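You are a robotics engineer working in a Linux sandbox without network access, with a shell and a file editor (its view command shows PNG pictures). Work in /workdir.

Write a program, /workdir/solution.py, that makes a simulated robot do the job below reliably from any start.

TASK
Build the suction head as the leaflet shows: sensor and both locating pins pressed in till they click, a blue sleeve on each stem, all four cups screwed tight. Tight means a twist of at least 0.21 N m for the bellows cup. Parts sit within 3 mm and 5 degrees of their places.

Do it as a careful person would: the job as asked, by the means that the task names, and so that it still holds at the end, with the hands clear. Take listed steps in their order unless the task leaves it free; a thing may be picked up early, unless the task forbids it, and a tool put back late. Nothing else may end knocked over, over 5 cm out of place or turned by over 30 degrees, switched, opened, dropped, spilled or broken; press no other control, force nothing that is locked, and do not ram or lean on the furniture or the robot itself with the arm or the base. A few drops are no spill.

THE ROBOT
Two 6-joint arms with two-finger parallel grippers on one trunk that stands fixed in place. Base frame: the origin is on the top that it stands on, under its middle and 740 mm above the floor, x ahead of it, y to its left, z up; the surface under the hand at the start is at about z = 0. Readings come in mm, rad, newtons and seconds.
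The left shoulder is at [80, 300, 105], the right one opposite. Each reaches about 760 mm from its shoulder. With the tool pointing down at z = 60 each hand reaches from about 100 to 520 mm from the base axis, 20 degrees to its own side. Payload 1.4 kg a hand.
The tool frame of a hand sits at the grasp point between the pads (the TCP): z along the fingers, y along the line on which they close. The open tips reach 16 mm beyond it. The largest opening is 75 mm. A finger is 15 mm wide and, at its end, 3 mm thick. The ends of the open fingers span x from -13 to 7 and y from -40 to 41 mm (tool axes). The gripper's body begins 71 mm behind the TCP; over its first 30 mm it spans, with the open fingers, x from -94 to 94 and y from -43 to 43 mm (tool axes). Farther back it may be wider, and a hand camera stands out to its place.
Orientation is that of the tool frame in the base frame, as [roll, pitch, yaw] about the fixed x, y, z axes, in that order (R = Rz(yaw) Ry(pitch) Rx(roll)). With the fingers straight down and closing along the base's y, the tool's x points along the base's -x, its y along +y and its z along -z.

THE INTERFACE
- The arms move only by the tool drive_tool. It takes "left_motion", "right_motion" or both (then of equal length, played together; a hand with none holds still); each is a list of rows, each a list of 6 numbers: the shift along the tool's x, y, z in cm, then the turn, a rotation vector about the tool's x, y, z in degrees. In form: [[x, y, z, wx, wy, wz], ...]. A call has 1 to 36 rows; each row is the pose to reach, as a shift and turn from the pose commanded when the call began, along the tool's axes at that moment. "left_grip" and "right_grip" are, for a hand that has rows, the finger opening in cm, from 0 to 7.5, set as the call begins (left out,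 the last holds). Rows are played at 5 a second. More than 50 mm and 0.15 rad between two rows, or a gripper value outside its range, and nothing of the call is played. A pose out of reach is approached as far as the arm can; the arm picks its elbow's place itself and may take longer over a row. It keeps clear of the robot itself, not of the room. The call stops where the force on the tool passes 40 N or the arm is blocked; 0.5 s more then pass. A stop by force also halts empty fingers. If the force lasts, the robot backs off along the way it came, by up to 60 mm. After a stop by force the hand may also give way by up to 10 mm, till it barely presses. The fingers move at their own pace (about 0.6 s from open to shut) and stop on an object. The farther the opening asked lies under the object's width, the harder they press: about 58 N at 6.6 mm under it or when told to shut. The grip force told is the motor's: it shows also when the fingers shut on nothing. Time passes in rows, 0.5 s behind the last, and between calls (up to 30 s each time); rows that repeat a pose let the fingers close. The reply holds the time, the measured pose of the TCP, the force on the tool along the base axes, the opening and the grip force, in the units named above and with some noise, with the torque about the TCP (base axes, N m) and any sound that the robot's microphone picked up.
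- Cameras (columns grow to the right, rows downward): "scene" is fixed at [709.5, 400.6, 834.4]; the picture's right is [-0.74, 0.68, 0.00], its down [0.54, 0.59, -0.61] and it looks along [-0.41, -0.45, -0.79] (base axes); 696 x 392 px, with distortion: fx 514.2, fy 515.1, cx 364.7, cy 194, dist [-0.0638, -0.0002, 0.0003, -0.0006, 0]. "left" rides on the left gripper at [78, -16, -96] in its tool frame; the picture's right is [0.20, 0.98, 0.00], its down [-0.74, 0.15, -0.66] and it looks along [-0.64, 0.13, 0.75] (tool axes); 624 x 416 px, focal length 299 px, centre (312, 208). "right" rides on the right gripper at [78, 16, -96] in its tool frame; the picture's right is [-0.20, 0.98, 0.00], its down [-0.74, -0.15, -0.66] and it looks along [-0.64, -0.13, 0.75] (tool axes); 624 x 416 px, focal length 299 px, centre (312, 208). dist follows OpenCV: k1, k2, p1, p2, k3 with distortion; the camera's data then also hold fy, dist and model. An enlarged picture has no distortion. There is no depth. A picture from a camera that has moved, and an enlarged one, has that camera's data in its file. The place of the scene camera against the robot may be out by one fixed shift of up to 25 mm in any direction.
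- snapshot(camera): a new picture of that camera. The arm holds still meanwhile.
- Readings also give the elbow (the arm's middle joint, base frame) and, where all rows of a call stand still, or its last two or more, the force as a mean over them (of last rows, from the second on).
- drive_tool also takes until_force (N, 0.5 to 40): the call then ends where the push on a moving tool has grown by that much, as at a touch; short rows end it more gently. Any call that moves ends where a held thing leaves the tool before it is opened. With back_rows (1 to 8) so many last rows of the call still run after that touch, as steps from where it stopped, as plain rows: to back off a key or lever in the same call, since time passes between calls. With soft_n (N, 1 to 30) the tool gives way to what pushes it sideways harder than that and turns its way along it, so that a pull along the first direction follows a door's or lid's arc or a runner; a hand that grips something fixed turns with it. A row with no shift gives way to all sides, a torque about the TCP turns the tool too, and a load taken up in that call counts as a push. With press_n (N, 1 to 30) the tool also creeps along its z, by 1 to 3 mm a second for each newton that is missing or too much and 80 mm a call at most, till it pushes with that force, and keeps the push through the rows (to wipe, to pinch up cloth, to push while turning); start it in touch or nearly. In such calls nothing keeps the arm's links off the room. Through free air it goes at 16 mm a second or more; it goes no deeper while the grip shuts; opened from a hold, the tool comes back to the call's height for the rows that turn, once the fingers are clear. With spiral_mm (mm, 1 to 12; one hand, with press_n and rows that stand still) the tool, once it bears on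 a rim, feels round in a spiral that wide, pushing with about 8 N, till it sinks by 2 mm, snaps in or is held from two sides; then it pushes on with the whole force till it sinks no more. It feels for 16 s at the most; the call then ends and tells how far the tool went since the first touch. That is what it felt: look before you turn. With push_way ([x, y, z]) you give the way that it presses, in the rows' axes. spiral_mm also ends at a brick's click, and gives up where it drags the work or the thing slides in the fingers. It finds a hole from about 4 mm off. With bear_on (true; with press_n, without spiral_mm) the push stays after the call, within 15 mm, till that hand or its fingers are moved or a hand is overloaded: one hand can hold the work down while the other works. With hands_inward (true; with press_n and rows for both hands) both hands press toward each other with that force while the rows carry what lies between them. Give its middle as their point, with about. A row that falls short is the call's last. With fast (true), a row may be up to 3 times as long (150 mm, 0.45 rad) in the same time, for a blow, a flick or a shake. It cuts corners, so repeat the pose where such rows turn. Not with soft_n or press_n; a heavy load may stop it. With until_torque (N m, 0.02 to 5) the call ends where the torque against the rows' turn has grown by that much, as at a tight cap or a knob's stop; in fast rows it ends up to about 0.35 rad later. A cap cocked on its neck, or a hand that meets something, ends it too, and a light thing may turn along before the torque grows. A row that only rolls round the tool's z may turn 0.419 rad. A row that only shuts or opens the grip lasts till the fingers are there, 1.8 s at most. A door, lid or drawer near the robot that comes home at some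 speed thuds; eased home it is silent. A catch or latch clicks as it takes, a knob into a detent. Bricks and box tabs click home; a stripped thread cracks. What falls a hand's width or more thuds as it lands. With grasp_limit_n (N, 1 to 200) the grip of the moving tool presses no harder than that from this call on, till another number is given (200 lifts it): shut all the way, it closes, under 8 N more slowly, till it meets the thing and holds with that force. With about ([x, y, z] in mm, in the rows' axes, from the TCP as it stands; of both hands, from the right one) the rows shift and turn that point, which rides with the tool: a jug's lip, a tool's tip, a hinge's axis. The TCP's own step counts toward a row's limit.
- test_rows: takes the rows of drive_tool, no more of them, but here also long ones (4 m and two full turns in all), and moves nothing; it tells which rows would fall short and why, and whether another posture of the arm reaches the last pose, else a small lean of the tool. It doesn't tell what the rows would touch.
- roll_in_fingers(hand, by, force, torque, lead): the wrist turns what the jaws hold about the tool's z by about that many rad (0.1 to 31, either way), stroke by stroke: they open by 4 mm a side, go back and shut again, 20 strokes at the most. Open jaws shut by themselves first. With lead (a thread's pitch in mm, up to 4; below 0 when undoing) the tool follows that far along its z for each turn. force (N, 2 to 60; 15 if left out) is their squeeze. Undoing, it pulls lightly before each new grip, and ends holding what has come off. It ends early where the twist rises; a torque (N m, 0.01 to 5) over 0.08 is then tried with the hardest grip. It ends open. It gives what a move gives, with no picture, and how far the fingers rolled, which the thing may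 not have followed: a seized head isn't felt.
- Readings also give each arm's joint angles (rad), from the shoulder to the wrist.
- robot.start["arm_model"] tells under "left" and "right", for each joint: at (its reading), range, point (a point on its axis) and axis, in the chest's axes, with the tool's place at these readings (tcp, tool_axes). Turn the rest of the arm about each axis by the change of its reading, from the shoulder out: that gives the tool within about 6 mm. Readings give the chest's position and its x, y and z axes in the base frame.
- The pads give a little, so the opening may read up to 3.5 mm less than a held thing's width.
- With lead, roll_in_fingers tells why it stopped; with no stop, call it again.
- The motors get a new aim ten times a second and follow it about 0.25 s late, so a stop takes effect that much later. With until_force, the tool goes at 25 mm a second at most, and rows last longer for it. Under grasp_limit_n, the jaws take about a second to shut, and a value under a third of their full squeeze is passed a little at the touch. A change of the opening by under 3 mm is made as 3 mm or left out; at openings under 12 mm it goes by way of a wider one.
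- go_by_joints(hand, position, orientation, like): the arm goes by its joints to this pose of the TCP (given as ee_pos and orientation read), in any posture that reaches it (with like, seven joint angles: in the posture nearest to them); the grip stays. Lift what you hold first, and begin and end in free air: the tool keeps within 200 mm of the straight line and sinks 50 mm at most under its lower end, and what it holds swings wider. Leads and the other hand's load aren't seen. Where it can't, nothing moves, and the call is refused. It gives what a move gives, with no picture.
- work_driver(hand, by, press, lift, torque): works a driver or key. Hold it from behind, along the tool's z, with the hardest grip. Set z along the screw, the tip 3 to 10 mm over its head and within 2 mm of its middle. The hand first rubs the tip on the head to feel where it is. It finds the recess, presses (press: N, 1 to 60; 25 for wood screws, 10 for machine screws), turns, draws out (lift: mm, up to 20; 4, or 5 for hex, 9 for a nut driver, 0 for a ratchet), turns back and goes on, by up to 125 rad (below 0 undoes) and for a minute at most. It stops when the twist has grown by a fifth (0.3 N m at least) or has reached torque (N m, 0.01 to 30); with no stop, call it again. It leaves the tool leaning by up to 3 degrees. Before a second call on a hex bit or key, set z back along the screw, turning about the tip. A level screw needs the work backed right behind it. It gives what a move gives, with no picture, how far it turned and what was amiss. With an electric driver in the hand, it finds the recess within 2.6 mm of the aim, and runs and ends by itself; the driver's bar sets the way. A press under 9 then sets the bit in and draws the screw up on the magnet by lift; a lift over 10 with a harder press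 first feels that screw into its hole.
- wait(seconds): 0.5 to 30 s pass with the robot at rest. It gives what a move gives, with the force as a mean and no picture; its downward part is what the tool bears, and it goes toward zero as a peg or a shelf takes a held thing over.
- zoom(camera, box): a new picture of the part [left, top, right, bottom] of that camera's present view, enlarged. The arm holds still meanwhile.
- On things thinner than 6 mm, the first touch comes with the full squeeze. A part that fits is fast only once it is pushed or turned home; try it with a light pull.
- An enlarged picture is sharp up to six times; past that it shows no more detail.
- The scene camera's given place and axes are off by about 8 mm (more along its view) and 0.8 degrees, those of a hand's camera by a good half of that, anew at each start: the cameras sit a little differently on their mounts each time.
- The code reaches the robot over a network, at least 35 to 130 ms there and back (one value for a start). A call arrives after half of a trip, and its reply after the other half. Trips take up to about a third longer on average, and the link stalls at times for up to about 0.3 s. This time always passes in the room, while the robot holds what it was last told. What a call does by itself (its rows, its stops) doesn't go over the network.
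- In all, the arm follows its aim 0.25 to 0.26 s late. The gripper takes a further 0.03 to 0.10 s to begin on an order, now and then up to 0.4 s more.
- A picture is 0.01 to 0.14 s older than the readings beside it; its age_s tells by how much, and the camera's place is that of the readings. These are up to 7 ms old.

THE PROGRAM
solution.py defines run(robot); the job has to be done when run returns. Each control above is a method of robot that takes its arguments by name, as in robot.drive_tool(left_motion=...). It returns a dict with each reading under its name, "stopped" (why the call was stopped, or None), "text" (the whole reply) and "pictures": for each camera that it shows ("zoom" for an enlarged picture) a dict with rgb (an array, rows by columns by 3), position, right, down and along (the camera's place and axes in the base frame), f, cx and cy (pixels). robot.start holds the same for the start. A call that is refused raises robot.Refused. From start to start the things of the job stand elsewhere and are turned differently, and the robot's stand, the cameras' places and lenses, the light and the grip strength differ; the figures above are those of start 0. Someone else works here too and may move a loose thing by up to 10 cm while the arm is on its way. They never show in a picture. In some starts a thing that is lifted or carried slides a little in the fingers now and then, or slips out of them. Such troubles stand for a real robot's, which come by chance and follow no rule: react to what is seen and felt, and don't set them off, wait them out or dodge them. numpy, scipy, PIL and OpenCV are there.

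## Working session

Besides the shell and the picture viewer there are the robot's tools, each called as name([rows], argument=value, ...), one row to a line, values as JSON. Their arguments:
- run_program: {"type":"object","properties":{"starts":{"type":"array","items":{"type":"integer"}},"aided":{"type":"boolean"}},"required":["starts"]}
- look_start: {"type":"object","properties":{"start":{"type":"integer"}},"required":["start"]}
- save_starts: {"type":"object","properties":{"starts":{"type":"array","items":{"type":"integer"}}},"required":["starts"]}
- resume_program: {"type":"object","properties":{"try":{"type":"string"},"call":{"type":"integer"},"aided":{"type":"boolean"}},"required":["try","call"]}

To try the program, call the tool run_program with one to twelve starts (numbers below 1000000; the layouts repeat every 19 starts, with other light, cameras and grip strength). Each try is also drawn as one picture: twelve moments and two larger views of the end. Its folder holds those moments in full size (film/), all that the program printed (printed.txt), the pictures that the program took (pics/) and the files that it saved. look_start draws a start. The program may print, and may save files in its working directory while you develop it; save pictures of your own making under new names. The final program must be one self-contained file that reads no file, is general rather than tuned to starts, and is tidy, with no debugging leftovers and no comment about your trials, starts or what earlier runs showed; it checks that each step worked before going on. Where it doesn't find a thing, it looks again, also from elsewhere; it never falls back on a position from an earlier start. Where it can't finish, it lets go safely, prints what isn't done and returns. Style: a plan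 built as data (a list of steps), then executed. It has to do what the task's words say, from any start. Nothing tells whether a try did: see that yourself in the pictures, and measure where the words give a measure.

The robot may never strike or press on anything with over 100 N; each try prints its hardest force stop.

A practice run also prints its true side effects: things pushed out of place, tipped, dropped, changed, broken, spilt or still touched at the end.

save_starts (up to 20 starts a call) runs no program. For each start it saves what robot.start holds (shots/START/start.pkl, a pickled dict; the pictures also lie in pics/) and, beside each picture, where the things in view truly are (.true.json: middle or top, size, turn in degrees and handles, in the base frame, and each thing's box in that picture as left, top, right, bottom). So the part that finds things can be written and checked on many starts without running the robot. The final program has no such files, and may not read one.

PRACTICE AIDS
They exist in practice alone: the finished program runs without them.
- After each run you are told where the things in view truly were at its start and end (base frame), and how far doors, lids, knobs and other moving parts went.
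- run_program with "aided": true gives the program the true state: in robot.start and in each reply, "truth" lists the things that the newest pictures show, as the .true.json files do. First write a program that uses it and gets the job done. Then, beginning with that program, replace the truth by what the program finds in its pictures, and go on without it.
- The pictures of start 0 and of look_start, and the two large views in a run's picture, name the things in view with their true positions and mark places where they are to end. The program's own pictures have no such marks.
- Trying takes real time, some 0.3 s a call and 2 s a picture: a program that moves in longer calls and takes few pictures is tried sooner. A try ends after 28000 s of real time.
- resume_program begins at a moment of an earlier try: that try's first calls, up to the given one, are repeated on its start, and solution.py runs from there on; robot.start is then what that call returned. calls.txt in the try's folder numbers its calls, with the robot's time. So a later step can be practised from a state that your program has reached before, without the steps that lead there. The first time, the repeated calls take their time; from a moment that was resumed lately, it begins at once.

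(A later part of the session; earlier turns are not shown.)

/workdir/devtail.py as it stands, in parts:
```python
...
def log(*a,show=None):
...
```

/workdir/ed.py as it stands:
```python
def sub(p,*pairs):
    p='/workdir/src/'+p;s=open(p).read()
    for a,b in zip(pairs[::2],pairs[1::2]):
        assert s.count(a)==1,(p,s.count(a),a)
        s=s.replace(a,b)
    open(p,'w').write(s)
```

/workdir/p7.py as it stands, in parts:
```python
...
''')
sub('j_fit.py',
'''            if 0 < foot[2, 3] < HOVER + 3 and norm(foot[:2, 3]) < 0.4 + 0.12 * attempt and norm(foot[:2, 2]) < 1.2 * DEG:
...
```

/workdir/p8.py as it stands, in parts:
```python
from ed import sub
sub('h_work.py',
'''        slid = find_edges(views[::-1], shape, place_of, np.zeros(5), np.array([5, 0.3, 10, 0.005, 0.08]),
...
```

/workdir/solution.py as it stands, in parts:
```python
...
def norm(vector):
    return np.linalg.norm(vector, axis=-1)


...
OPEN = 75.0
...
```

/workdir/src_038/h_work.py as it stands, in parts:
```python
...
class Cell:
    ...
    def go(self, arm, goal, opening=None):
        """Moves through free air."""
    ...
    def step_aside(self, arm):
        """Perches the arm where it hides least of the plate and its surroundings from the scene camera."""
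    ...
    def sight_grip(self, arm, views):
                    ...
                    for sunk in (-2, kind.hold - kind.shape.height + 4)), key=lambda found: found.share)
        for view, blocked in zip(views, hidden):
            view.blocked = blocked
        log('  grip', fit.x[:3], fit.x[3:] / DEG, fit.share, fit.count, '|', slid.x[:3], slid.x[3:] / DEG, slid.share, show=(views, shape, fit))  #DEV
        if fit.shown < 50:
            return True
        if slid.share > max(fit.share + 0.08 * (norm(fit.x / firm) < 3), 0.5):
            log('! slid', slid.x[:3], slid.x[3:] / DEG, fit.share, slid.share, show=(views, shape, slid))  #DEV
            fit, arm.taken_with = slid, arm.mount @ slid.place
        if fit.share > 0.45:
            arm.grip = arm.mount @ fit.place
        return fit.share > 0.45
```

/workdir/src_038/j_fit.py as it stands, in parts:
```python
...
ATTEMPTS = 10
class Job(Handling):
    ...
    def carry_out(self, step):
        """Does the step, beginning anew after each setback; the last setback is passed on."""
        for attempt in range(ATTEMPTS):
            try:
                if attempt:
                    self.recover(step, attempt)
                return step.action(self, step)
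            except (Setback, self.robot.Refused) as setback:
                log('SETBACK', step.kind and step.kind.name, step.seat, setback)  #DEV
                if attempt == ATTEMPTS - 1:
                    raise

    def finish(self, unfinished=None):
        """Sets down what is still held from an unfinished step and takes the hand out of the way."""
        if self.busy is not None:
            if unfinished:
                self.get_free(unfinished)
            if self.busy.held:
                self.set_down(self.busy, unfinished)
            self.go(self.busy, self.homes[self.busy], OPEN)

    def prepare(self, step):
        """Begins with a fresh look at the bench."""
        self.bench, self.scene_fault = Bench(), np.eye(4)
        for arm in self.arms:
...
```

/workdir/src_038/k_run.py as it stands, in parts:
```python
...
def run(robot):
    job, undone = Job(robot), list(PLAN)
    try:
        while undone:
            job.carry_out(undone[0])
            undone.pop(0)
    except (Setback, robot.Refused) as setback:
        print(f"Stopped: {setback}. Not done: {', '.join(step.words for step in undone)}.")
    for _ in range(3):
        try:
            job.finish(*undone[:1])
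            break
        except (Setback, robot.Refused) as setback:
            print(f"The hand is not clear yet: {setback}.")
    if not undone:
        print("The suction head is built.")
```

```bash
cd /workdir && cat src/f_bench.py
```

```text
# ---------------------------------------------------------------- finding things on the bench

class Colours:
    """How much each pixel of a view looks like the mat and like the things on it, 0 to 1."""

    def __init__(self, view):
        self.view = view
        green, blue, light = view.ratio(1, 0), view.ratio(2, 1), np.log(view.smooth + 8)
        mat = (green > 0.2) & (blue < 0.25)
        mat = mat if mat.mean() > 0.01 else green >= np.median(green)
        green = green / max(np.median(green[mat]), 0.25)
        blue, light = blue - np.median(blue[mat]), light - np.median(light[mat], 0)
        dim = np.clip(-light[..., 2] / 0.2 - 1.5, 0, 1)
        self.blue = np.clip((blue - 0.12 - 0.2 * dim) / 0.15, 0, 1)
        self.mat = np.clip((green - 0.3) / 0.3, 0, 1) * (1 - self.blue)
        self.orange = view.orange()
        plain = (1 - self.mat) * (1 - self.blue) * (1 - self.orange)
        self.pale = plain * np.clip(light[..., 0] / 0.4 - 1, 0, 1)
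        self.dark = plain * np.clip(-light[..., 1] / 0.3, 0, 1)

    def shown(self, feature):
        """The feature where nothing known stands in the way, else 0."""
        return feature * (self.view.blocked == 0)

    # A mark is (feature, points of a thing, weight): what the picture has to show at these points.

    def plate_marks(self):
        return [(self.shown(self.orange - self.pale - self.mat), patch(88, 54, PLATE_TOP, 13), 1.0),
                (self.shown(self.orange), patch(102, 68, PLATE_TOP - 6, 9, rim=True), -0.6)]

    def leaflet_marks(self):
        points = patch(200, 138, 0, 17) + (0, BOARD_HEIGHT / 2, 0)
        tint = sum(depth * ((np.abs(points[:, 0] - u) < width / 2) & (np.abs(points[:, 1] - v) < height / 2))
                   for u, v, width, height, depth in DRAWINGS)
        board, mat = apply(BOARD, points).round(3), self.shown(self.mat)
        return [(self.shown(self.orange), board, 6 * (tint - 0.25)), (mat, board, -2.0),
                (mat, patch(200, 0, 0, 20) + (0, -108, 0), 0.15)]

    def holder_marks(self, with_sensor):
        cap = ring(3, HOLDER_TOP - HOLDER_DEPTH + SENSOR.height - 1, 3)[0]
        return [(self.shown(self.pale - self.mat), patch(76, 24, HOLDER_TOP, 9), 1.0),
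                (self.shown(self.pale - 0.3 * self.mat), patch(92, 40, HOLDER_TOP - 8, 9, rim=True), -0.8),
                (self.shown(self.orange) - 0.7, cap, 0.4 * with_sensor)]

    def part_marks(self, kind):
        if kind is SLEEVES:
            body = np.vstack([ring(7, z, 5)[0] for z in (3, 11, 20)])
            return [(self.shown(self.blue - self.mat), body, 1.0), (self.blue, ring(32, 11, 10)[0], -1.0)]
        body = np.vstack([ring(r, z, 6)[0] for r, z in ((8, 20), (8, 28), (11, 36), (4, 36))])
        around = np.vstack([ring(r, 22, 12)[0] for r in (36, 44)])
        return [(self.shown(self.dark - self.mat), body, 1.0), (0.3 * self.mat - 3 * self.dark, around, 1.0)]


def patch(half_x, half_y, z, step, rim=False):
    """Points that fill a level rectangle, or only its rim."""
    xs, ys = (np.linspace(-half, half, 1 + int(2 * half / step)) for half in (half_x, half_y))
    return np.array([(x, y, z) for x in xs for y in ys if not rim or abs(x) == half_x or abs(y) == half_y])


def placings(view, marks, middle, span, step, yaws):
    """A thing's scores at the flat poses round the middle, as [yaw, x, y], and the steps in x and y."""
    border = int(max(norm(points[:, :2]).max() for _, points, _ in marks) / step) + 1
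    steps = np.arange(-int(span / step) - border, int(span / step) + border + 1) * step
    ground = np.stack(np.meshgrid(middle[0] + steps, middle[1] + steps, 0, indexing="ij"), -1)[:, :, 0]
    size = len(steps) - 2 * border
    scores = np.zeros((len(yaws), size, size), np.float32)
    for feature, points, weight in marks:
        weights = np.broadcast_to(np.float32(weight / len(points)), len(points))
        for z in np.unique(points[:, 2]):
            level, chosen = view.read(feature, ground + UP * z), points[:, 2] == z
            for score, yaw in zip(scores, yaws):
                cells = np.rint(points[chosen] @ turn("z", yaw).T / step).astype(int) + border
                for (i, j, _), share in zip(cells, weights[chosen]):
                    score += share * level[i:i + size, j:j + size]
    return scores, steps[border:-border]


def best_placing(view, marks, middle, span, step, yaws):
    """The flat pose that scores best, refined on a finer grid, and its score."""
    for _ in range(2):
        scores, steps = placings(view, marks, middle, span, step, yaws)
        k, i, j = np.unravel_index(scores.argmax(), scores.shape)
        middle, yaw = (middle[0] + steps[i], middle[1] + steps[j]), yaws[k]
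        span, step, yaws = 2 * step, step / 3, yaw + np.linspace(-6, 6, 9) * DEG
    return flat_pose(*middle, yaw), float(scores.max())


def guesses(view, marks, step, degrees):
    """A thing's best placings ahead of the robot, one for every 30 degrees by which it may be turned."""
    return [best_placing(view, marks, (350, 0), 480, step, yaws)
            for yaws in np.arange(0, degrees, 6).reshape(-1, 5) * DEG]


def overlooks(view, point):
    """Whether the view looks down on the point steeply enough to place things there."""
    return unit(view.camera[:3, 3] - point)[..., 2] > 0.35


def score_at(view, marks, place):
    return sum(np.mean(view.read(feature, apply(place, points)) * weight) for feature, points, weight in marks)


def peaks(view, marks, middle, span, least):
    """The places of a round thing that score above the least, with their scores, best first."""
    scores, steps = placings(view, marks, middle, span, 3.0, [0.0])
    scores, found = cv2.GaussianBlur(scores[0], (0, 0), 0.8), []
    while scores.max() > least:
        i, j = np.unravel_index(scores.argmax(), scores.shape)
        found.append((np.array([middle[0] + steps[i], middle[1] + steps[j], 0.0]), float(scores.max())))
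        cv2.circle(scores, (int(j), int(i)), 8, 0.0, -1)
    return found


# ---------------------------------------------------------------- what is known of the bench

@dataclass(eq=False)
class Part:
    """A part that is not yet built in. It rests on the spot, which is off by up to doubt.

    It keeps the headings from which it was tried in vain, and the arms that cannot get at it.
    """
    kind: Kind
    spot: np.ndarray
    doubt: float
    heading: float = 0.0
    tip: float = 0.0
    slot: float = None
    tried: tuple = ()
    barred: tuple = ()

    @property
    def place(self):
        return self.kind.resting(self.spot, self.heading, self.tip)

    @property
    def middle(self):
        return apply(self.place, UP * self.kind.shape.height / 2)

    @property
    def top(self):
        return 2 * self.middle[2] - self.spot[2]

    @property
    def lying(self):
        return np.sin(self.tip) > 0.5

    @property
    def footing(self):
        """The spot, at the true height of what the part rests on."""
        return np.r_[self.spot[:2], min((0, HOLDER_TOP, PLATE_TOP), key=lambda level: abs(level - self.spot[2]))]

    def hull(self):
        return apply(self.place, self.kind.shape.hull())


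class Bench:
    """The plate (the pose of its top), the leaflet, the holder and the parts, as last seen."""

    def __init__(self):
        self.plate = self.leaflet = self.holder = None
        self.plate_guesses, self.leaflet_guesses, self.holder_missed = [], [], True
        self.parts, self.built, self.walls = [], {}, []
        self.ground = [base[:2] for base in BASES.values()]
        self.doubt = 30.0

    def fixtures(self):
        """The turned things on the plate, in its frame."""
        return ([(STEM, pose((*seat, 0))) for seat in STEM_PLACES if (CUPS, seat) not in self.built]
                + [(kind.shape, pose((*seat, height))) for (kind, seat), height in self.built.items()])

    def screens(self, frame, without):
        """What may hide a part from a camera, as shapes with their poses in the frame."""
        body = [(PLATE_BLOCK, np.eye(4)), (FLANGE, pose(-UP * PLATE_TOP))]
        things = [(shape, self.plate @ place) for shape, place in body + self.fixtures()]
        things += [(part.kind.shape, part.place) for part in self.parts if part not in without]
        return [(shape, inverse(frame) @ place) for shape, place in things if norm((place - frame)[:3, 3]) < 250]

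    def parts_of(self, kind):
        return [part for part in self.parts if part.kind is kind]

    def lacks(self, kind):
        """Whether fewer parts of this kind are known than the job takes."""
        return len(self.parts_of(kind)) + sum(built is kind for built, _ in self.built) < kind.count

    def in_empty_slots(self, kind):
        """Parts of this kind as they would stand in those of the holder's slots that are thought empty."""
        filled = [part.slot for part in self.parts]
        return [Part(kind, apply(self.holder, (slot, 0, -HOLDER_DEPTH)), 4.0, slot=slot)
                for fitting, slot in HOLDER_SLOTS if fitting is kind and slot not in filled and self.holder is not None]

    def set_holder(self, place, doubt):
        if self.holder is None:
            self.parts += [Part(kind, place[:3, 3], doubt, slot=slot) for kind, slot in HOLDER_SLOTS]
        elif place[:3, 0] @ self.holder[:3, 0] < 0:
            place = place @ flat_pose(0, 0, np.pi)
        self.holder, self.holder_missed = place, False
        for part in self.parts:
            if part.slot is not None:
                part.spot, part.doubt = apply(place, (part.slot, 0, -HOLDER_DEPTH)), doubt

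    def find_plate(self, view):
        """Finds the plate and the leaflet that faces it, in this view or in earlier ones.

        Returns how plainly the two show, 0 to 1.
        """
        colours, pairs = Colours(view), []
        self.plate_guesses += guesses(view, colours.plate_marks(), 9, 180)
        self.leaflet_guesses += guesses(view, colours.leaflet_marks(), 12, 360)
        for (plate, score), (leaflet, leaflet_score) in itertools.product(self.plate_guesses, self.leaflet_guesses):
            (along, _, _, aside), (_, _, _, behind) = (inverse(leaflet) @ plate)[:2]
            facing = abs(along) > 0.9 and abs(aside) < 300 and 150 < -behind < 400
            pairs.append(((score, facing * leaflet_score / 0.6), plate @ flat_pose(0, 0, np.pi * (along < 0)), leaflet))
        scores, plate, self.leaflet = max(pairs, key=lambda pair: sum(pair[0]))
        self.plate = shifted(plate, UP * PLATE_TOP)
        self.scores = scores  #DEV
        log('found', *scores, self.plate[:2, 3], bearing(self.plate[:, 0]) / DEG, self.leaflet[:2, 3], bearing(self.leaflet[:, 0]) / DEG)  #DEV
        return min(scores)

    def set_walls(self, balls):
        """Takes walls to stand behind the leaflet and at the bench's end, but beyond these balls."""
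        along, back = self.plate[:3, :2].T
        nearest = [(back, back @ self.leaflet[:3, 3] + 100), (along, along @ self.plate[:3, 3] + 630)]
        self.walls = [(way, max(far, (balls[:, :3] @ way + balls[:, 3]).max() + 12)) for way, far in nearest]

    def block_plate(self, view):
        view.block(apply(self.plate, np.vstack([PLATE.corners, PLATE.corners - UP * 22])))
        for side in (-1, 1):
            view.block(apply(self.plate, FITTING * (side, 1, 1)))
        for shape, place in self.fixtures():
            view.block(apply(self.plate @ place, shape.hull()))

    def follow_leaflet(self, view):
        """Places the leaflet anew from a view that shows much of it."""
        self.block_plate(view)
        self.leaflet = self.followed(view, Colours(view).leaflet_marks(), self.leaflet, 12, 0.3, 0.03)
        log('leaflet', score_at(view, Colours(view).leaflet_marks(), self.leaflet), self.leaflet[:2, 3], bearing(self.leaflet[:, 0]) / DEG)  #DEV

    def survey(self, view, doubt):
        """Takes in what a view shows of the holder and the parts."""
        colours = Colours(view)
        self.block_plate(view)
        view.block(apply(self.leaflet, LEAFLET_CORNERS * (1.04, 1.08, 1.02)))
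        self.survey_holder(view, colours, doubt)
        self.block_parts(view, [part for part in self.parts if part.kind in (SENSORS, PINS) or part.tip])
        for kind, least in ((SLEEVES, 0.4), (CUPS, 0.7)):
            self.survey_parts(view, colours, kind, least, doubt)

    @staticmethod
    def followed(view, marks, place, step, least, gain):
        """The place of a thing that may have been moved: a new one only if that fits plainly better."""
        yaws = bearing(place[:, 0]) + np.arange(-42, 43, 6) * DEG
        found, score = best_placing(view, marks, place[:2, 3], 130, step, yaws)
        return found if score > max(least, score_at(view, marks, place) + gain) else place

    def survey_holder(self, view, colours, doubt):
        marks = colours.holder_marks(self.holder is None or any(part.slot == 0 for part in self.parts))
        if self.holder_missed:
            place, score = best_placing(view, marks, self.plate[:2, 3], 450, 6, np.arange(0, 180, 7.5) * DEG)
            if score < 0.42 or not self.is_on_table(place[:3, 3], beside_holder=False):
                return
            self.set_holder(shifted(place, UP * HOLDER_TOP), doubt)
        known = flat_pose(*self.holder[:2, 3], bearing(self.holder[:, 0]))
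        place = self.followed(view, marks, known, 6, 0.42, 0.15)
        if place is not known:
            self.set_holder(shifted(place, UP * HOLDER_TOP), doubt)
        view.block(apply(self.holder, HOLDER.hull() * 1.05))

    def block_parts(self, view, parts):
        for part in parts:
            view.block(apply(part.place, part.kind.shape.hull() * (1.4, 1.4, 1.05)))

    def is_on_table(self, position, beside_holder=True):
        """Whether a loose part can stand there: ahead of the robot, beside its feet, and not far from the plate."""
        x, y, _ = apply(inverse(self.plate), position)
        on_foot = norm(position[:2]) < 58 or abs(position[0] - 60) < 44 and abs(abs(position[1]) - 300) < 108
        taken = [(self.plate, (50, 50)), (self.leaflet, (205, 90))]
        if beside_holder and not self.holder_missed:
            taken.append((self.holder, HOLDER.half + 6))
        covered = any((np.abs(apply(inverse(at), position)[:2]) < half).all() for at, half in taken)
        return position[0] > -60 and not on_foot and not covered and abs(x) < 480 and -340 < y < 300

    def survey_parts(self, view, colours, kind, least, doubt):
        seen = []
        for position, _ in peaks(view, colours.part_marks(kind), self.plate[:2, 3], 540, least):
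            if not overlooks(view, position + UP * kind.shape.height) or not self.is_on_table(position):
                continue
            known = [(norm((p.middle - position)[:2]), p) for p in self.parts_of(kind) if p not in seen]
            gap, part = min(known, key=lambda pair: pair[0], default=(np.inf, None))
            if gap > 32:
                part = Part(kind, position, doubt)
                self.parts.append(part)
            elif not part.tip and (doubt < part.doubt or gap > 2.5 * doubt):
                part.spot, part.doubt = position, doubt
            seen.append(part)
        bare = colours.shown(colours.mat)
        for part in [p for p in self.parts_of(kind) if p not in seen]:
            misplaced = part.doubt >= 5 and not self.is_on_table(part.spot)
            if misplaced or view.read(bare, part.middle + patch(6, 6, 0, 4)).mean() > 0.85:
                self.parts.remove(part)

    def forget_doubtful(self):
        """Drops the standing sleeves and cups that were never measured closely, so that they are looked for anew."""
        self.parts = [part for part in self.parts if part.doubt < 5 or part.slot is not None or part.tip]

    def table_spots(self):
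        """A grid of places where a loose part can be."""
        return np.array([spot for spot in apply(self.plate, patch(480, 320, -PLATE_TOP, 40)) if self.is_on_table(spot)])

    def unknown_things(self, view):
        """Spots on the plate, the holder and the table where the view shows something not known to be there."""
        def blobs(odd, level, middle, span, least):
            marks = [(odd, np.vstack([ring(r, level + 9, 4)[0] for r in (3, 7)]), 1.0),
                     (odd, ring(42, level + 9, 10)[0], -1.5)]
            return [spot + UP * level for spot, _ in peaks(view, marks, middle, span, least)]

        def on_top(slab, place, level, colour):
            odd = colours.shown(1 - colour) * view.covered_by(apply(place, slab.corners * 0.95))
            return [spot for spot in blobs(odd, level, place[:2, 3], 120, 0.3)
                    if (np.abs(apply(inverse(place), spot)[:2]) < slab.half).all()]

        colours, blocked = Colours(view), view.blocked.copy()
        self.block_parts(view, self.parts)
        for shape, place in self.fixtures():
            view.block(apply(self.plate @ place, shape.hull() * (1.25, 1.25, 1.03)))
        found = on_top(PLATE, self.plate, PLATE_TOP, colours.orange)
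        self.block_plate(view)
        view.block(apply(self.leaflet, LEAFLET_CORNERS * (1.02, 1.04, 1.02)))
        if not self.holder_missed:
            found += on_top(HOLDER, self.holder, HOLDER_TOP, colours.pale)
            view.block(apply(self.holder, HOLDER.hull() * 1.05))
        found += filter(self.is_on_table, blobs(colours.shown(1 - colours.mat), 0, self.plate[:2, 3], 540, 0.4))
        view.blocked = blocked
        return [spot for spot in found if overlooks(view, spot)]

    def recognised(self, view, kind, spot, without=()):
        """The part of this kind that the view shows resting near the spot in whatever way, or None.

        The sensor's two ends are much alike, but its foot is not orange.
        """
        def tried(heading, tip):
            def place_of(x):
                return inverse(view.camera) @ kind.resting(spot + x[:3], heading + x[3], tip)

            shape = Group([(kind.shape, np.eye(4))], self.screens(kind.resting(spot, heading, tip), without))
            turning = 0.11 if tip == np.pi / 2 else 1e-4
            fit = find_edges([view], shape, place_of, np.zeros(4), np.array([25, 25, 1, turning]),
                             grid((24, 1), (24, 1), 0, (turning, 0.1)), (6, 4, 3, 2), keep=1)
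            share = fit.count / max(fit.shown, 0.8 * len(kind.shape.edges(inverse(fit.place)[:3, 3])[0]))
            if kind is SENSORS:
                share -= 0.5 * view.read(orange, apply(view.camera @ fit.place, ring(8, 4, 3)[0])).mean()
            tried.log.append((share, fit.count, heading + fit.x[3], tip, shape, fit))  #DEV
            return share, Part(kind, spot + fit.x[:3], 4.0, heading + fit.x[3], tip)

        tried.log = []  #DEV
        orange = view.orange()
        ways = [(0.0, 0.0)] + [(0.0, np.pi)] * (kind is CUPS) + [(k * np.pi / 10, np.pi / 2) for k in range(20)]
        share, part = max((tried(*way) for way in ways), key=lambda pair: pair[0])
        tried.log.sort(key=lambda e: -e[0]); log('recognised', kind.name, spot.round(), part.spot.round(), [(round(float(e[0]), 2), e[1], round(e[2] / DEG), round(e[3] / DEG)) for e in tried.log[:3]], show=([view], *tried.log[0][4:]))  #DEV
        return part if share > 0.45 else None

    def obstacles(self, without=None):
        """What the arms keep off, but for one part or what stands at one seat."""
        found = Obstacles()
        grow = self.doubt
        found.add_box(self.plate, PLATE.half[0] + grow, PLATE.half[1] + grow, 20)
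        found.add_box(self.plate, FITTING[:, 0].max() + grow, 8 + grow, 20)
        found.add_post(self.plate[:3, 3], FLANGE.radius, FLANGE.height)
        for shape, place in self.fixtures():
            top = apply(self.plate @ place, UP * shape.height)
            if tuple(place[:2, 3]) != without:
                found.add_post(top, shape.radius + grow, top[2])
        found.add_block(self.leaflet, [(normal, far + 8 + 0.6 * grow) for normal, far in LEAFLET_FACES])
        for normal, distance in self.walls:
            found.add_block(np.eye(4), [(-normal, -distance)])
        if self.holder is not None:
            found.add_box(self.holder, *HOLDER.half)
        for part in self.parts:
            if part is not without:
                shape = part.kind.shape
                for height in np.linspace(3, shape.height - 3, 5) if part.lying else [0]:
                    found.add_post(apply(part.place, UP * height), shape.radius + part.doubt / 2, part.top)
        for base in BASES.values():
            found.add_box(pose((base[0], base[1], 50)), 48, 112)
        found.add_post((0, 0), 52, 55)
        found.add_post((0, 0), 46, 125)
        found.balls = MAST[:9]
        return found
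```

```bash
cd /workdir && python - <<'E'
import ed
ed.sub('j_fit.py',
'''                log('SETBACK', step.kind and step.kind.name, step.seat, setback)  #DEV
                if attempt == ATTEMPTS - 1:
                    raise
''',
'''                log('SETBACK', step.kind and step.kind.name, step.seat, setback)  #DEV
                if attempt == ATTEMPTS - 1:
                    raise
                print(f"Trying again to {step.words}: {setback}.")
''',
'''            self.go(self.busy, self.homes[self.busy], OPEN)

''',
'''            self.go(self.busy, self.homes[self.busy], OPEN)
            if not unfinished:
                self.step_aside(self.busy)

''')
ed.sub('h_work.py',
'''            fit, arm.taken_with = slid, arm.mount @ slid.place
''',
'''            if norm(slid.x[:3]) > 3:
                print(f"The {kind.name} has slid by {norm(slid.x[:3]):.0f} mm in the fingers.")
            fit, arm.taken_with = slid, arm.mount @ slid.place
''')
ed.sub('k_run.py',
'''    except (Setback, robot.Refused) as setback:
        print(f"Stopped: {setback}. Not done:''',
'''    except Exception as fault:  # whatever ends the work, the hand still has to let go and get clear
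        print(f"Stopped: {fault}. Not done:''')
E
python build.py final && python lint.py && diff final_038.py solution.py
```

```text
undefined []
unused ['run']
unknown attrs []
lines 2432 long 0
1744a1745,1746
>             if norm(slid.x[:3]) > 3:
>                 print(f"The {kind.name} has slid by {norm(slid.x[:3]):.0f} mm in the fingers.")
2370a2373
>                 print(f"Trying again to {step.words}: {setback}.")
2379a2383,2384
>             if not unfinished:
>                 self.step_aside(self.busy)
2418,2419c2423,2424
<     except (Setback, robot.Refused) as setback:
<         print(f"Stopped: {setback}. Not done: {', '.join(step.words for step in undone)}.")
---
>     except Exception as fault:  # whatever ends the work, the hand still has to let go and get clear
>         print(f"Stopped: {fault}. Not done: {', '.join(step.words for step in undone)}.")
```

run_program(starts=[445,446,447,448,449,450,451,452,453,454,455,456])

```text
start 445: the program ran to its end; ended at 1307 s after 675 calls; force stops 0; side effects: none; picture: runs/040_start445/film.png
truly, at the start (base frame, mm): spacer sleeve middle [251.0, -24.0, 11.0], turned -82.0 degrees; spacer sleeve middle [319.0, -12.0, 11.0], turned -61.0 degrees; spacer sleeve middle [376.0, -442.0, 11.0], turned -26.0 degrees; spacer sleeve middle [398.0, -361.0, 11.0], turned -8.0 degrees; bellows cup middle [127.0, -66.0, 19.0], turned -119.0 degrees; bellows cup middle [158.0, -196.0, 19.0], turned -109.0 degrees; bellows cup middle [425.0, -483.0, 19.0], turned -104.0 degrees; bellows cup middle [570.0, -387.0, 19.0], turned -152.0 degrees; locating pin middle [487.0, -178.0, 37.0], turned -151.0 degrees; locating pin middle [540.0, -274.0, 37.0], turned -151.0 degrees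; part sensor middle [513.0, -226.0, 36.0], turned -151.0 degrees; leaflet middle [560.0, 0.0, 133.0], turned -46.0 degrees
truly, at the end (base frame, mm): spacer sleeve middle [336.0, -118.0, 69.0], turned -60.0 degrees; spacer sleeve middle [382.0, -265.0, 69.0], turned -66.0 degrees; spacer sleeve middle [432.0, -215.0, 69.0], turned -91.0 degrees; spacer sleeve middle [285.0, -169.0, 69.0], turned 43.0 degrees; bellows cup middle [286.0, -170.0, 98.0], turned -67.0 degrees; bellows cup middle [382.0, -266.0, 98.0], turned -103.0 degrees; bellows cup middle [337.0, -119.0, 98.0], turned 52.0 degrees; bellows cup middle [433.0, -215.0, 98.0], turned -74.0 degrees; locating pin middle [329.0, -222.0, 75.0], turned 22.0 degrees; locating pin middle [389.0, -163.0, 75.0], turned -15.0 degrees; part sensor middle [359.0, -192.0, 74.0], turned 116.0 degrees; leaflet middle [560.0, 0.0, 133.0], turned -46.0 degrees; pin holder middle [513.0, -226.0, 10.0], turned -61.0 degrees
Trying again to slide sleeve 4 on: the sleeve is no longer under the fingers.
The suction head is built.

start 446: the program ran to its end; ended at 1231 s after 655 calls; force stops 0; side effects: none; picture: runs/040_start446/film.png
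truly, at the start (base frame, mm): spacer sleeve middle [226.0, -154.0, 11.0], turned -63.0 degrees; spacer sleeve middle [322.0, -45.0, 11.0], turned -62.0 degrees; spacer sleeve middle [443.0, -289.0, 11.0], turned -78.0 degrees; spacer sleeve middle [417.0, -380.0, 11.0], turned -83.0 degrees; bellows cup middle [247.0, -29.0, 19.0], turned -117.0 degrees; bellows cup middle [128.0, 9.0, 19.0], turned -170.0 degrees; bellows cup middle [456.0, -435.0, 19.0], turned -163.0 degrees; bellows cup middle [553.0, -417.0, 19.0], turned -129.0 degrees; locating pin middle [509.0, -256.0, 37.0], turned -140.0 degrees; locating pin middle [580.0, -340.0, 37.0], turned -140.0 degrees; part sensor middle [544.0, -298.0, 36.0], turned -140.0 degrees; leaflet middle [586.0, -51.0, 133.0], turned -41.0 degrees
truly, at the end (base frame, mm): spacer sleeve middle [382.0, -265.0, 69.0], turned 149.0 degrees; spacer sleeve middle [336.0, -118.0, 69.0], turned -128.0 degrees; spacer sleeve middle [433.0, -214.0, 69.0], turned -93.0 degrees; spacer sleeve middle [285.0, -170.0, 69.0], turned -58.0 degrees; bellows cup middle [337.0, -119.0, 98.0], turned -53.0 degrees; bellows cup middle [286.0, -170.0, 98.0], turned -121.0 degrees; bellows cup middle [382.0, -266.0, 98.0], turned -105.0 degrees; bellows cup middle [433.0, -215.0, 98.0], turned -46.0 degrees; locating pin middle [330.0, -222.0, 75.0], turned -152.0 degrees; locating pin middle [389.0, -162.0, 75.0], turned -103.0 degrees; part sensor middle [359.0, -192.0, 74.0], turned -161.0 degrees; leaflet middle [586.0, -51.0, 133.0], turned -41.0 degrees; pin holder middle [544.0, -298.0, 10.0], turned -50.0 degrees
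Trying again to slide sleeve 4 on: the way to the sleeve's place is not free.
The suction head is built.

start 447: the program ran to its end; ended at 1291 s after 658 calls; force stops 0; side effects: none; picture: runs/040_start447/film.png
truly, at the start (base frame, mm): spacer sleeve middle [165.0, -223.0, 11.0], turned -25.0 degrees; spacer sleeve middle [251.0, -133.0, 11.0], turned -75.0 degrees; spacer sleeve middle [312.0, -317.0, 11.0], turned -71.0 degrees; spacer sleeve middle [430.0, -352.0, 11.0], turned -41.0 degrees; bellows cup middle [136.0, -69.0, 19.0], turned -113.0 degrees; bellows cup middle [69.0, -83.0, 19.0], turned -149.0 degrees; bellows cup middle [508.0, -450.0, 19.0], turned -113.0 degrees; bellows cup middle [572.0, -415.0, 19.0], turned -135.0 degrees; locating pin middle [509.0, -213.0, 37.0], turned -148.0 degrees; locating pin middle [567.0, -306.0, 37.0], turned -148.0 degrees; part sensor middle [538.0, -259.0, 36.0], turned -148.0 degrees; leaflet middle [535.0, 23.0, 133.0], turned -45.0 degrees
truly, at the end (base frame, mm): spacer sleeve middle [382.0, -265.0, 69.0], turned -4.0 degrees; spacer sleeve middle [432.0, -215.0, 69.0], turned 32.0 degrees; spacer sleeve middle [336.0, -119.0, 69.0], turned 8.0 degrees; spacer sleeve middle [286.0, -169.0, 69.0], turned 10.0 degrees; bellows cup middle [286.0, -170.0, 98.0], turned -60.0 degrees; bellows cup middle [337.0, -119.0, 98.0], turned -46.0 degrees; bellows cup middle [382.0, -266.0, 98.0], turned 31.0 degrees; bellows cup middle [433.0, -215.0, 98.0], turned -60.0 degrees; locating pin middle [329.0, -222.0, 75.0], turned -7.0 degrees; locating pin middle [388.0, -162.0, 75.0], turned -160.0 degrees; part sensor middle [359.0, -192.0, 74.0], turned -155.0 degrees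; leaflet middle [535.0, 23.0, 133.0], turned -45.0 degrees; pin holder middle [538.0, -259.0, 10.0], turned -58.0 degrees
The suction head is built.

start 448: the program ran to its end; ended at 1335 s after 734 calls; force stops 0; side effects: none; picture: runs/040_start448/film.png
truly, at the start (base frame, mm): spacer sleeve middle [149.0, -120.0, 11.0], turned -73.0 degrees; spacer sleeve middle [307.0, -35.0, 11.0], turned -55.0 degrees; spacer sleeve middle [302.0, -394.0, 11.0], turned -73.0 degrees; spacer sleeve middle [342.0, -326.0, 11.0], turned -33.0 degrees; bellows cup middle [49.0, -129.0, 19.0], turned -123.0 degrees; bellows cup middle [114.0, -9.0, 19.0], turned -171.0 degrees; bellows cup middle [359.0, -447.0, 19.0], turned -147.0 degrees; bellows cup middle [530.0, -407.0, 19.0], turned -152.0 degrees; locating pin middle [489.0, -251.0, 37.0], turned -129.0 degrees; locating pin middle [574.0, -320.0, 37.0], turned -129.0 degrees; part sensor middle [531.0, -286.0, 36.0], turned -129.0 degrees; leaflet middle [558.0, -62.0, 133.0], turned -42.0 degrees
truly, at the end (base frame, mm): spacer sleeve middle [286.0, -169.0, 69.0], turned -95.0 degrees; spacer sleeve middle [381.0, -265.0, 69.0], turned -163.0 degrees; spacer sleeve middle [336.0, -118.0, 69.0], turned -63.0 degrees; spacer sleeve middle [432.0, -215.0, 69.0], turned -14.0 degrees; bellows cup middle [382.0, -266.0, 98.0], turned -141.0 degrees; bellows cup middle [337.0, -119.0, 98.0], turned -115.0 degrees; bellows cup middle [286.0, -170.0, 98.0], turned 3.0 degrees; bellows cup middle [433.0, -215.0, 98.0], turned 35.0 degrees; locating pin middle [389.0, -163.0, 75.0], turned -137.0 degrees; locating pin middle [330.0, -222.0, 75.0], turned -101.0 degrees; part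 sensor middle [359.0, -192.0, 74.0], turned 1.0 degrees; leaflet middle [558.0, -62.0, 133.0], turned -42.0 degrees; pin holder middle [532.0, -286.0, 10.0], turned -39.0 degrees
Trying again to press locating pin 1 in: the way to the locating pin's place is not free.
The suction head is built.

start 449: the program ran to its end; ended at 1546 s after 840 calls; force stops 0; side effects: none; picture: runs/040_start449/film.png
truly, at the start (base frame, mm): spacer sleeve middle [148.0, -184.0, 11.0], turned -84.0 degrees; spacer sleeve middle [292.0, -149.0, 11.0], turned -114.0 degrees; spacer sleeve middle [306.0, -356.0, 11.0], turned -84.0 degrees; spacer sleeve middle [351.0, -433.0, 11.0], turned -85.0 degrees; bellows cup middle [169.0, 5.0, 19.0], turned -170.0 degrees; bellows cup middle [372.0, 12.0, 19.0], turned 145.0 degrees; bellows cup middle [169.0, -429.0, 19.0], turned -162.0 degrees; bellows cup middle [259.0, -529.0, 19.0], turned 143.0 degrees; locating pin middle [472.0, -465.0, 37.0], turned 164.0 degrees; locating pin middle [440.0, -571.0, 37.0], turned 164.0 degrees; part sensor middle [456.0, -518.0, 36.0], turned 164.0 degrees; pin holder middle [456.0, -518.0, 10.0], turned -106.0 degrees
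truly, at the end (base frame, mm): spacer sleeve middle [404.0, -173.0, 69.0], turned -1.0 degrees; spacer sleeve middle [404.0, -308.0, 69.0], turned 60.0 degrees; spacer sleeve middle [332.0, -307.0, 69.0], turned 38.0 degrees; spacer sleeve middle [331.0, -172.0, 69.0], turned -32.0 degrees; bellows cup middle [332.0, -172.0, 98.0], turned -124.0 degrees; bellows cup middle [404.0, -172.0, 98.0], turned -174.0 degrees; bellows cup middle [404.0, -308.0, 98.0], turned 175.0 degrees; bellows cup middle [332.0, -308.0, 98.0], turned -167.0 degrees; locating pin middle [325.0, -240.0, 75.0], turned 62.0 degrees; locating pin middle [410.0, -240.0, 75.0], turned -172.0 degrees; part sensor middle [368.0, -240.0, 75.0], turned -173.0 degrees; pin holder middle [456.0, -518.0, 10.0], turned -106.0 degrees
Trying again to screw cup 4 tight: a pose is out of reach.
The suction head is built.

start 450: the program ran to its end; ended at 1653 s after 841 calls; force stops 0; side effects: none; picture: runs/040_start450/film.png
truly, at the start (base frame, mm): spacer sleeve middle [201.0, -177.0, 11.0], turned -70.0 degrees; spacer sleeve middle [249.0, -192.0, 11.0], turned -12.0 degrees; spacer sleeve middle [308.0, -381.0, 11.0], turned -26.0 degrees; spacer sleeve middle [500.0, -329.0, 11.0], turned -42.0 degrees; bellows cup middle [151.0, -199.0, 19.0], turned -117.0 degrees; bellows cup middle [120.0, -88.0, 19.0], turned -133.0 degrees; bellows cup middle [460.0, -494.0, 19.0], turned -172.0 degrees; bellows cup middle [543.0, -447.0, 19.0], turned -140.0 degrees; locating pin middle [581.0, -270.0, 37.0], turned -131.0 degrees; locating pin middle [664.0, -342.0, 37.0], turned -131.0 degrees; part sensor middle [623.0, -306.0, 36.0], turned -131.0 degrees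; leaflet middle [433.0, -17.0, 133.0], turned -32.0 degrees
truly, at the end (base frame, mm): spacer sleeve middle [382.0, -266.0, 69.0], turned 125.0 degrees; spacer sleeve middle [433.0, -215.0, 69.0], turned 5.0 degrees; spacer sleeve middle [286.0, -170.0, 69.0], turned 34.0 degrees; spacer sleeve middle [336.0, -118.0, 69.0], turned 147.0 degrees; bellows cup middle [337.0, -119.0, 98.0], turned -140.0 degrees; bellows cup middle [286.0, -170.0, 98.0], turned -80.0 degrees; bellows cup middle [382.0, -266.0, 98.0], turned 140.0 degrees; bellows cup middle [433.0, -215.0, 98.0], turned -60.0 degrees; locating pin middle [329.0, -222.0, 75.0], turned -91.0 degrees; locating pin middle [389.0, -163.0, 75.0], turned -172.0 degrees; part sensor middle [359.0, -192.0, 74.0], turned -103.0 degrees; leaflet middle [421.0, -36.0, 133.0], turned -28.0 degrees; pin holder middle [622.0, -306.0, 10.0], turned -41.0 degrees
Trying again to find the plate and the parts: the right hand's camera does not make out the plate.
The suction head is built.

start 451: the program ran to its end; ended at 1175 s after 611 calls; force stops 0; side effects: none; picture: runs/040_start451/film.png
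truly, at the start (base frame, mm): spacer sleeve middle [263.0, -201.0, 11.0], turned -44.0 degrees; spacer sleeve middle [161.0, -112.0, 11.0], turned -76.0 degrees; spacer sleeve middle [373.0, -405.0, 11.0], turned -69.0 degrees; spacer sleeve middle [435.0, -376.0, 11.0], turned -76.0 degrees; bellows cup middle [84.0, -90.0, 19.0], turned -157.0 degrees; bellows cup middle [252.0, -8.0, 19.0], turned -168.0 degrees; bellows cup middle [361.0, -497.0, 19.0], turned -100.0 degrees; bellows cup middle [456.0, -445.0, 19.0], turned -153.0 degrees; locating pin middle [475.0, -221.0, 37.0], turned -104.0 degrees; locating pin middle [581.0, -248.0, 37.0], turned -104.0 degrees; part sensor middle [528.0, -234.0, 36.0], turned -104.0 degrees; pin holder middle [528.0, -234.0, 10.0], turned -14.0 degrees; leaflet middle [535.0, 19.0, 133.0], turned -43.0 degrees
truly, at the end (base frame, mm): spacer sleeve middle [433.0, -214.0, 69.0], turned -22.0 degrees; spacer sleeve middle [285.0, -169.0, 69.0], turned -96.0 degrees; spacer sleeve middle [336.0, -119.0, 69.0], turned -47.0 degrees; bellows cup middle [382.0, -266.0, 98.0], turned 173.0 degrees; bellows cup middle [433.0, -215.0, 98.0], turned -164.0 degrees; bellows cup middle [337.0, -119.0, 98.0], turned 63.0 degrees; bellows cup middle [286.0, -170.0, 98.0], turned -8.0 degrees; locating pin middle [329.0, -222.0, 75.0], turned 165.0 degrees; locating pin middle [389.0, -163.0, 75.0], turned -75.0 degrees; part sensor middle [359.0, -192.0, 74.0], turned 32.0 degrees; leaflet middle [535.0, 19.0, 133.0], turned -43.0 degrees; pin holder middle [528.0, -235.0, 10.0], turned -14.0 degrees
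The suction head is built.

start 452: the program ran to its end; ended at 1362 s after 697 calls; force stops 0; side effects: none; picture: runs/040_start452/film.png
truly, at the start (base frame, mm): spacer sleeve middle [196.0, -147.0, 11.0], turned -74.0 degrees; spacer sleeve middle [255.0, -95.0, 11.0], turned -18.0 degrees; spacer sleeve middle [473.0, -392.0, 11.0], turned -76.0 degrees; spacer sleeve middle [432.0, -322.0, 11.0], turned -20.0 degrees; bellows cup middle [119.0, -174.0, 19.0], turned -173.0 degrees; bellows cup middle [306.0, -22.0, 19.0], turned -160.0 degrees; bellows cup middle [587.0, -414.0, 19.0], turned -107.0 degrees; bellows cup middle [525.0, -453.0, 19.0], turned -162.0 degrees; locating pin middle [475.0, -232.0, 37.0], turned -104.0 degrees; locating pin middle [582.0, -258.0, 37.0], turned -104.0 degrees; part sensor middle [528.0, -245.0, 36.0], turned -104.0 degrees; leaflet middle [517.0, 34.0, 133.0], turned -44.0 degrees
truly, at the end (base frame, mm): spacer sleeve middle [286.0, -169.0, 69.0], turned -116.0 degrees; spacer sleeve middle [432.0, -214.0, 69.0], turned 123.0 degrees; spacer sleeve middle [382.0, -265.0, 69.0], turned -98.0 degrees; spacer sleeve middle [336.0, -119.0, 69.0], turned 51.0 degrees; bellows cup middle [337.0, -119.0, 98.0], turned -111.0 degrees; bellows cup middle [286.0, -170.0, 98.0], turned -79.0 degrees; bellows cup middle [433.0, -215.0, 98.0], turned -17.0 degrees; bellows cup middle [382.0, -266.0, 98.0], turned -96.0 degrees; locating pin middle [329.0, -222.0, 75.0], turned -165.0 degrees; locating pin middle [388.0, -163.0, 75.0], turned -74.0 degrees; part sensor middle [359.0, -192.0, 74.0], turned 22.0 degrees; leaflet middle [517.0, 34.0, 133.0], turned -44.0 degrees; pin holder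 middle [528.0, -244.0, 10.0], turned -14.0 degrees
The sleeve has slid by 4 mm in the fingers.
Trying again to screw cup 2 tight: the cup is not as it was.
The cup has slid by 5 mm in the fingers.
The suction head is built.

start 453: the program ran to its end; ended at 1297 s after 668 calls; force stops 0; side effects: none; picture: runs/040_start453/film.png
truly, at the start (base frame, mm): spacer sleeve middle [218.0, -185.0, 11.0], turned -41.0 degrees; spacer sleeve middle [156.0, -136.0, 11.0], turned -82.0 degrees; spacer sleeve middle [329.0, -302.0, 11.0], turned -56.0 degrees; spacer sleeve middle [368.0, -341.0, 11.0], turned -34.0 degrees; bellows cup middle [169.0, 20.0, 19.0], turned -126.0 degrees; bellows cup middle [425.0, -510.0, 19.0], turned -168.0 degrees; bellows cup middle [509.0, -383.0, 19.0], turned -165.0 degrees; locating pin middle [553.0, -318.0, 37.0], turned -132.0 degrees; locating pin middle [635.0, -391.0, 37.0], turned -132.0 degrees; part sensor middle [594.0, -354.0, 36.0], turned -132.0 degrees; leaflet middle [456.0, -16.0, 133.0], turned -57.0 degrees
truly, at the end (base frame, mm): spacer sleeve middle [433.0, -215.0, 69.0], turned 83.0 degrees; spacer sleeve middle [286.0, -169.0, 69.0], turned -100.0 degrees; spacer sleeve middle [381.0, -265.0, 69.0], turned 66.0 degrees; spacer sleeve middle [336.0, -119.0, 69.0], turned 97.0 degrees; bellows cup middle [337.0, -119.0, 98.0], turned -46.0 degrees; bellows cup middle [433.0, -215.0, 98.0], turned -110.0 degrees; bellows cup middle [286.0, -170.0, 98.0], turned -15.0 degrees; bellows cup middle [382.0, -266.0, 98.0], turned -52.0 degrees; locating pin middle [329.0, -222.0, 75.0], turned -122.0 degrees; locating pin middle [389.0, -163.0, 75.0], turned -168.0 degrees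; part sensor middle [359.0, -192.0, 74.0], turned -91.0 degrees; leaflet middle [456.0, -16.0, 133.0], turned -57.0 degrees; pin holder middle [594.0, -354.0, 10.0], turned -42.0 degrees
Trying again to slide sleeve 4 on: the right arm stopped: stopped in row 10 (right hand): the held thing left the tool; the commanded pose is now the measured one.
The suction head is built.

start 454: the program ran to its end; ended at 1241 s after 665 calls; force stops 0; side effects: none; picture: runs/040_start454/film.png
truly, at the start (base frame, mm): spacer sleeve middle [404.0, 0.0, 11.0], turned -57.0 degrees; spacer sleeve middle [277.0, -118.0, 11.0], turned -121.0 degrees; spacer sleeve middle [229.0, -436.0, 11.0], turned -127.0 degrees; spacer sleeve middle [295.0, -363.0, 11.0], turned -62.0 degrees; bellows cup middle [166.0, -113.0, 19.0], turned -141.0 degrees; bellows cup middle [339.0, 28.0, 19.0], turned -163.0 degrees; bellows cup middle [293.0, -493.0, 19.0], turned 166.0 degrees; bellows cup middle [421.0, -391.0, 19.0], turned 173.0 degrees; locating pin middle [502.0, -442.0, 37.0], turned 173.0 degrees; locating pin middle [489.0, -551.0, 37.0], turned 173.0 degrees; part sensor middle [495.0, -496.0, 36.0], turned 173.0 degrees; pin holder middle [495.0, -496.0, 10.0], turned -97.0 degrees; leaflet middle [582.0, -66.0, 133.0], turned -92.0 degrees
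truly, at the end (base frame, mm): spacer sleeve middle [404.0, -308.0, 69.0], turned -47.0 degrees; spacer sleeve middle [331.0, -172.0, 69.0], turned -164.0 degrees; spacer sleeve middle [404.0, -172.0, 69.0], turned 71.0 degrees; spacer sleeve middle [332.0, -308.0, 69.0], turned 26.0 degrees; bellows cup middle [332.0, -308.0, 98.0], turned 157.0 degrees; bellows cup middle [404.0, -308.0, 98.0], turned 127.0 degrees; bellows cup middle [404.0, -172.0, 98.0], turned 179.0 degrees; bellows cup middle [332.0, -172.0, 98.0], turned -60.0 degrees; locating pin middle [326.0, -240.0, 75.0], turned -160.0 degrees; locating pin middle [410.0, -240.0, 75.0], turned -166.0 degrees; part sensor middle [368.0, -240.0, 74.0], turned -167.0 degrees; pin holder middle [495.0, -496.0, 10.0], turned -97.0 degrees
The suction head is built.

start 455: the program ran to its end; ended at 1181 s after 651 calls; force stops 0; side effects: none; picture: runs/040_start455/film.png
truly, at the start (base frame, mm): spacer sleeve middle [353.0, 398.0, 11.0], turned -63.0 degrees; spacer sleeve middle [147.0, 101.0, 11.0], turned -73.0 degrees; spacer sleeve middle [226.0, 30.0, 11.0], turned -84.0 degrees; bellows cup middle [231.0, 470.0, 19.0], turned 172.0 degrees; bellows cup middle [297.0, 490.0, 19.0], turned -166.0 degrees; bellows cup middle [143.0, 47.0, 19.0], turned -147.0 degrees; bellows cup middle [438.0, -49.0, 19.0], turned 169.0 degrees; locating pin middle [413.0, 131.0, 37.0], turned -163.0 degrees; locating pin middle [445.0, 26.0, 37.0], turned -163.0 degrees; part sensor middle [429.0, 79.0, 36.0], turned -163.0 degrees; leaflet middle [594.0, 286.0, 133.0], turned -89.0 degrees; pin holder middle [429.0, 79.0, 10.0], turned -73.0 degrees
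truly, at the end (base frame, mm): spacer sleeve middle [354.0, 142.0, 69.0], turned 163.0 degrees; bellows cup middle [282.0, 142.0, 98.0], turned 115.0 degrees; bellows cup middle [282.0, 278.0, 98.0], turned -116.0 degrees; bellows cup middle [354.0, 278.0, 98.0], turned 8.0 degrees; bellows cup middle [354.0, 142.0, 98.0], turned -128.0 degrees; locating pin middle [276.0, 210.0, 75.0], turned 84.0 degrees; locating pin middle [360.0, 210.0, 75.0], turned -32.0 degrees; part sensor middle [318.0, 210.0, 74.0], turned 169.0 degrees; leaflet middle [594.0, 286.0, 133.0], turned -89.0 degrees; pin holder middle [429.0, 79.0, 10.0], turned -73.0 degrees
The suction head is built.

start 456: the program ran to its end; ended at 1420 s after 758 calls; force stops 0; side effects: none; picture: runs/040_start456/film.png
truly, at the start (base frame, mm): spacer sleeve middle [498.0, 76.0, 11.0], turned 171.0 degrees; spacer sleeve middle [538.0, -44.0, 11.0], turned -178.0 degrees; spacer sleeve middle [278.0, 68.0, 11.0], turned -176.0 degrees; spacer sleeve middle [211.0, 36.0, 11.0], turned -164.0 degrees; bellows cup middle [623.0, 10.0, 19.0], turned 122.0 degrees; bellows cup middle [616.0, -59.0, 19.0], turned 78.0 degrees; bellows cup middle [181.0, 94.0, 19.0], turned 69.0 degrees; bellows cup middle [87.0, 72.0, 19.0], turned 54.0 degrees; locating pin middle [260.0, -161.0, 37.0], turned 73.0 degrees; locating pin middle [154.0, -129.0, 37.0], turned 73.0 degrees; part sensor middle [207.0, -145.0, 36.0], turned 73.0 degrees; leaflet middle [436.0, -341.0, 133.0], turned -177.0 degrees; pin holder middle [207.0, -145.0, 10.0], turned 163.0 degrees
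truly, at the end (base frame, mm): spacer sleeve middle [292.0, -104.0, 69.0], turned 180.0 degrees; spacer sleeve middle [292.0, -32.0, 69.0], turned 62.0 degrees; spacer sleeve middle [428.0, -33.0, 69.0], turned 43.0 degrees; spacer sleeve middle [428.0, -104.0, 69.0], turned 67.0 degrees; bellows cup middle [292.0, -104.0, 98.0], turned 171.0 degrees; bellows cup middle [292.0, -32.0, 98.0], turned 138.0 degrees; bellows cup middle [428.0, -32.0, 98.0], turned 72.0 degrees; bellows cup middle [428.0, -104.0, 98.0], turned 33.0 degrees; locating pin middle [360.0, -110.0, 75.0], turned 63.0 degrees; locating pin middle [360.0, -26.0, 75.0], turned 146.0 degrees; part sensor middle [360.0, -68.0, 74.0], turned -20.0 degrees; pin holder middle [207.0, -145.0, 10.0], turned 163.0 degrees; leaflet middle [436.0, -341.0, 133.0], turned -177.0 degrees
Trying again to screw cup 4 tight: the cup is no longer under the fingers.
The suction head is built.
```

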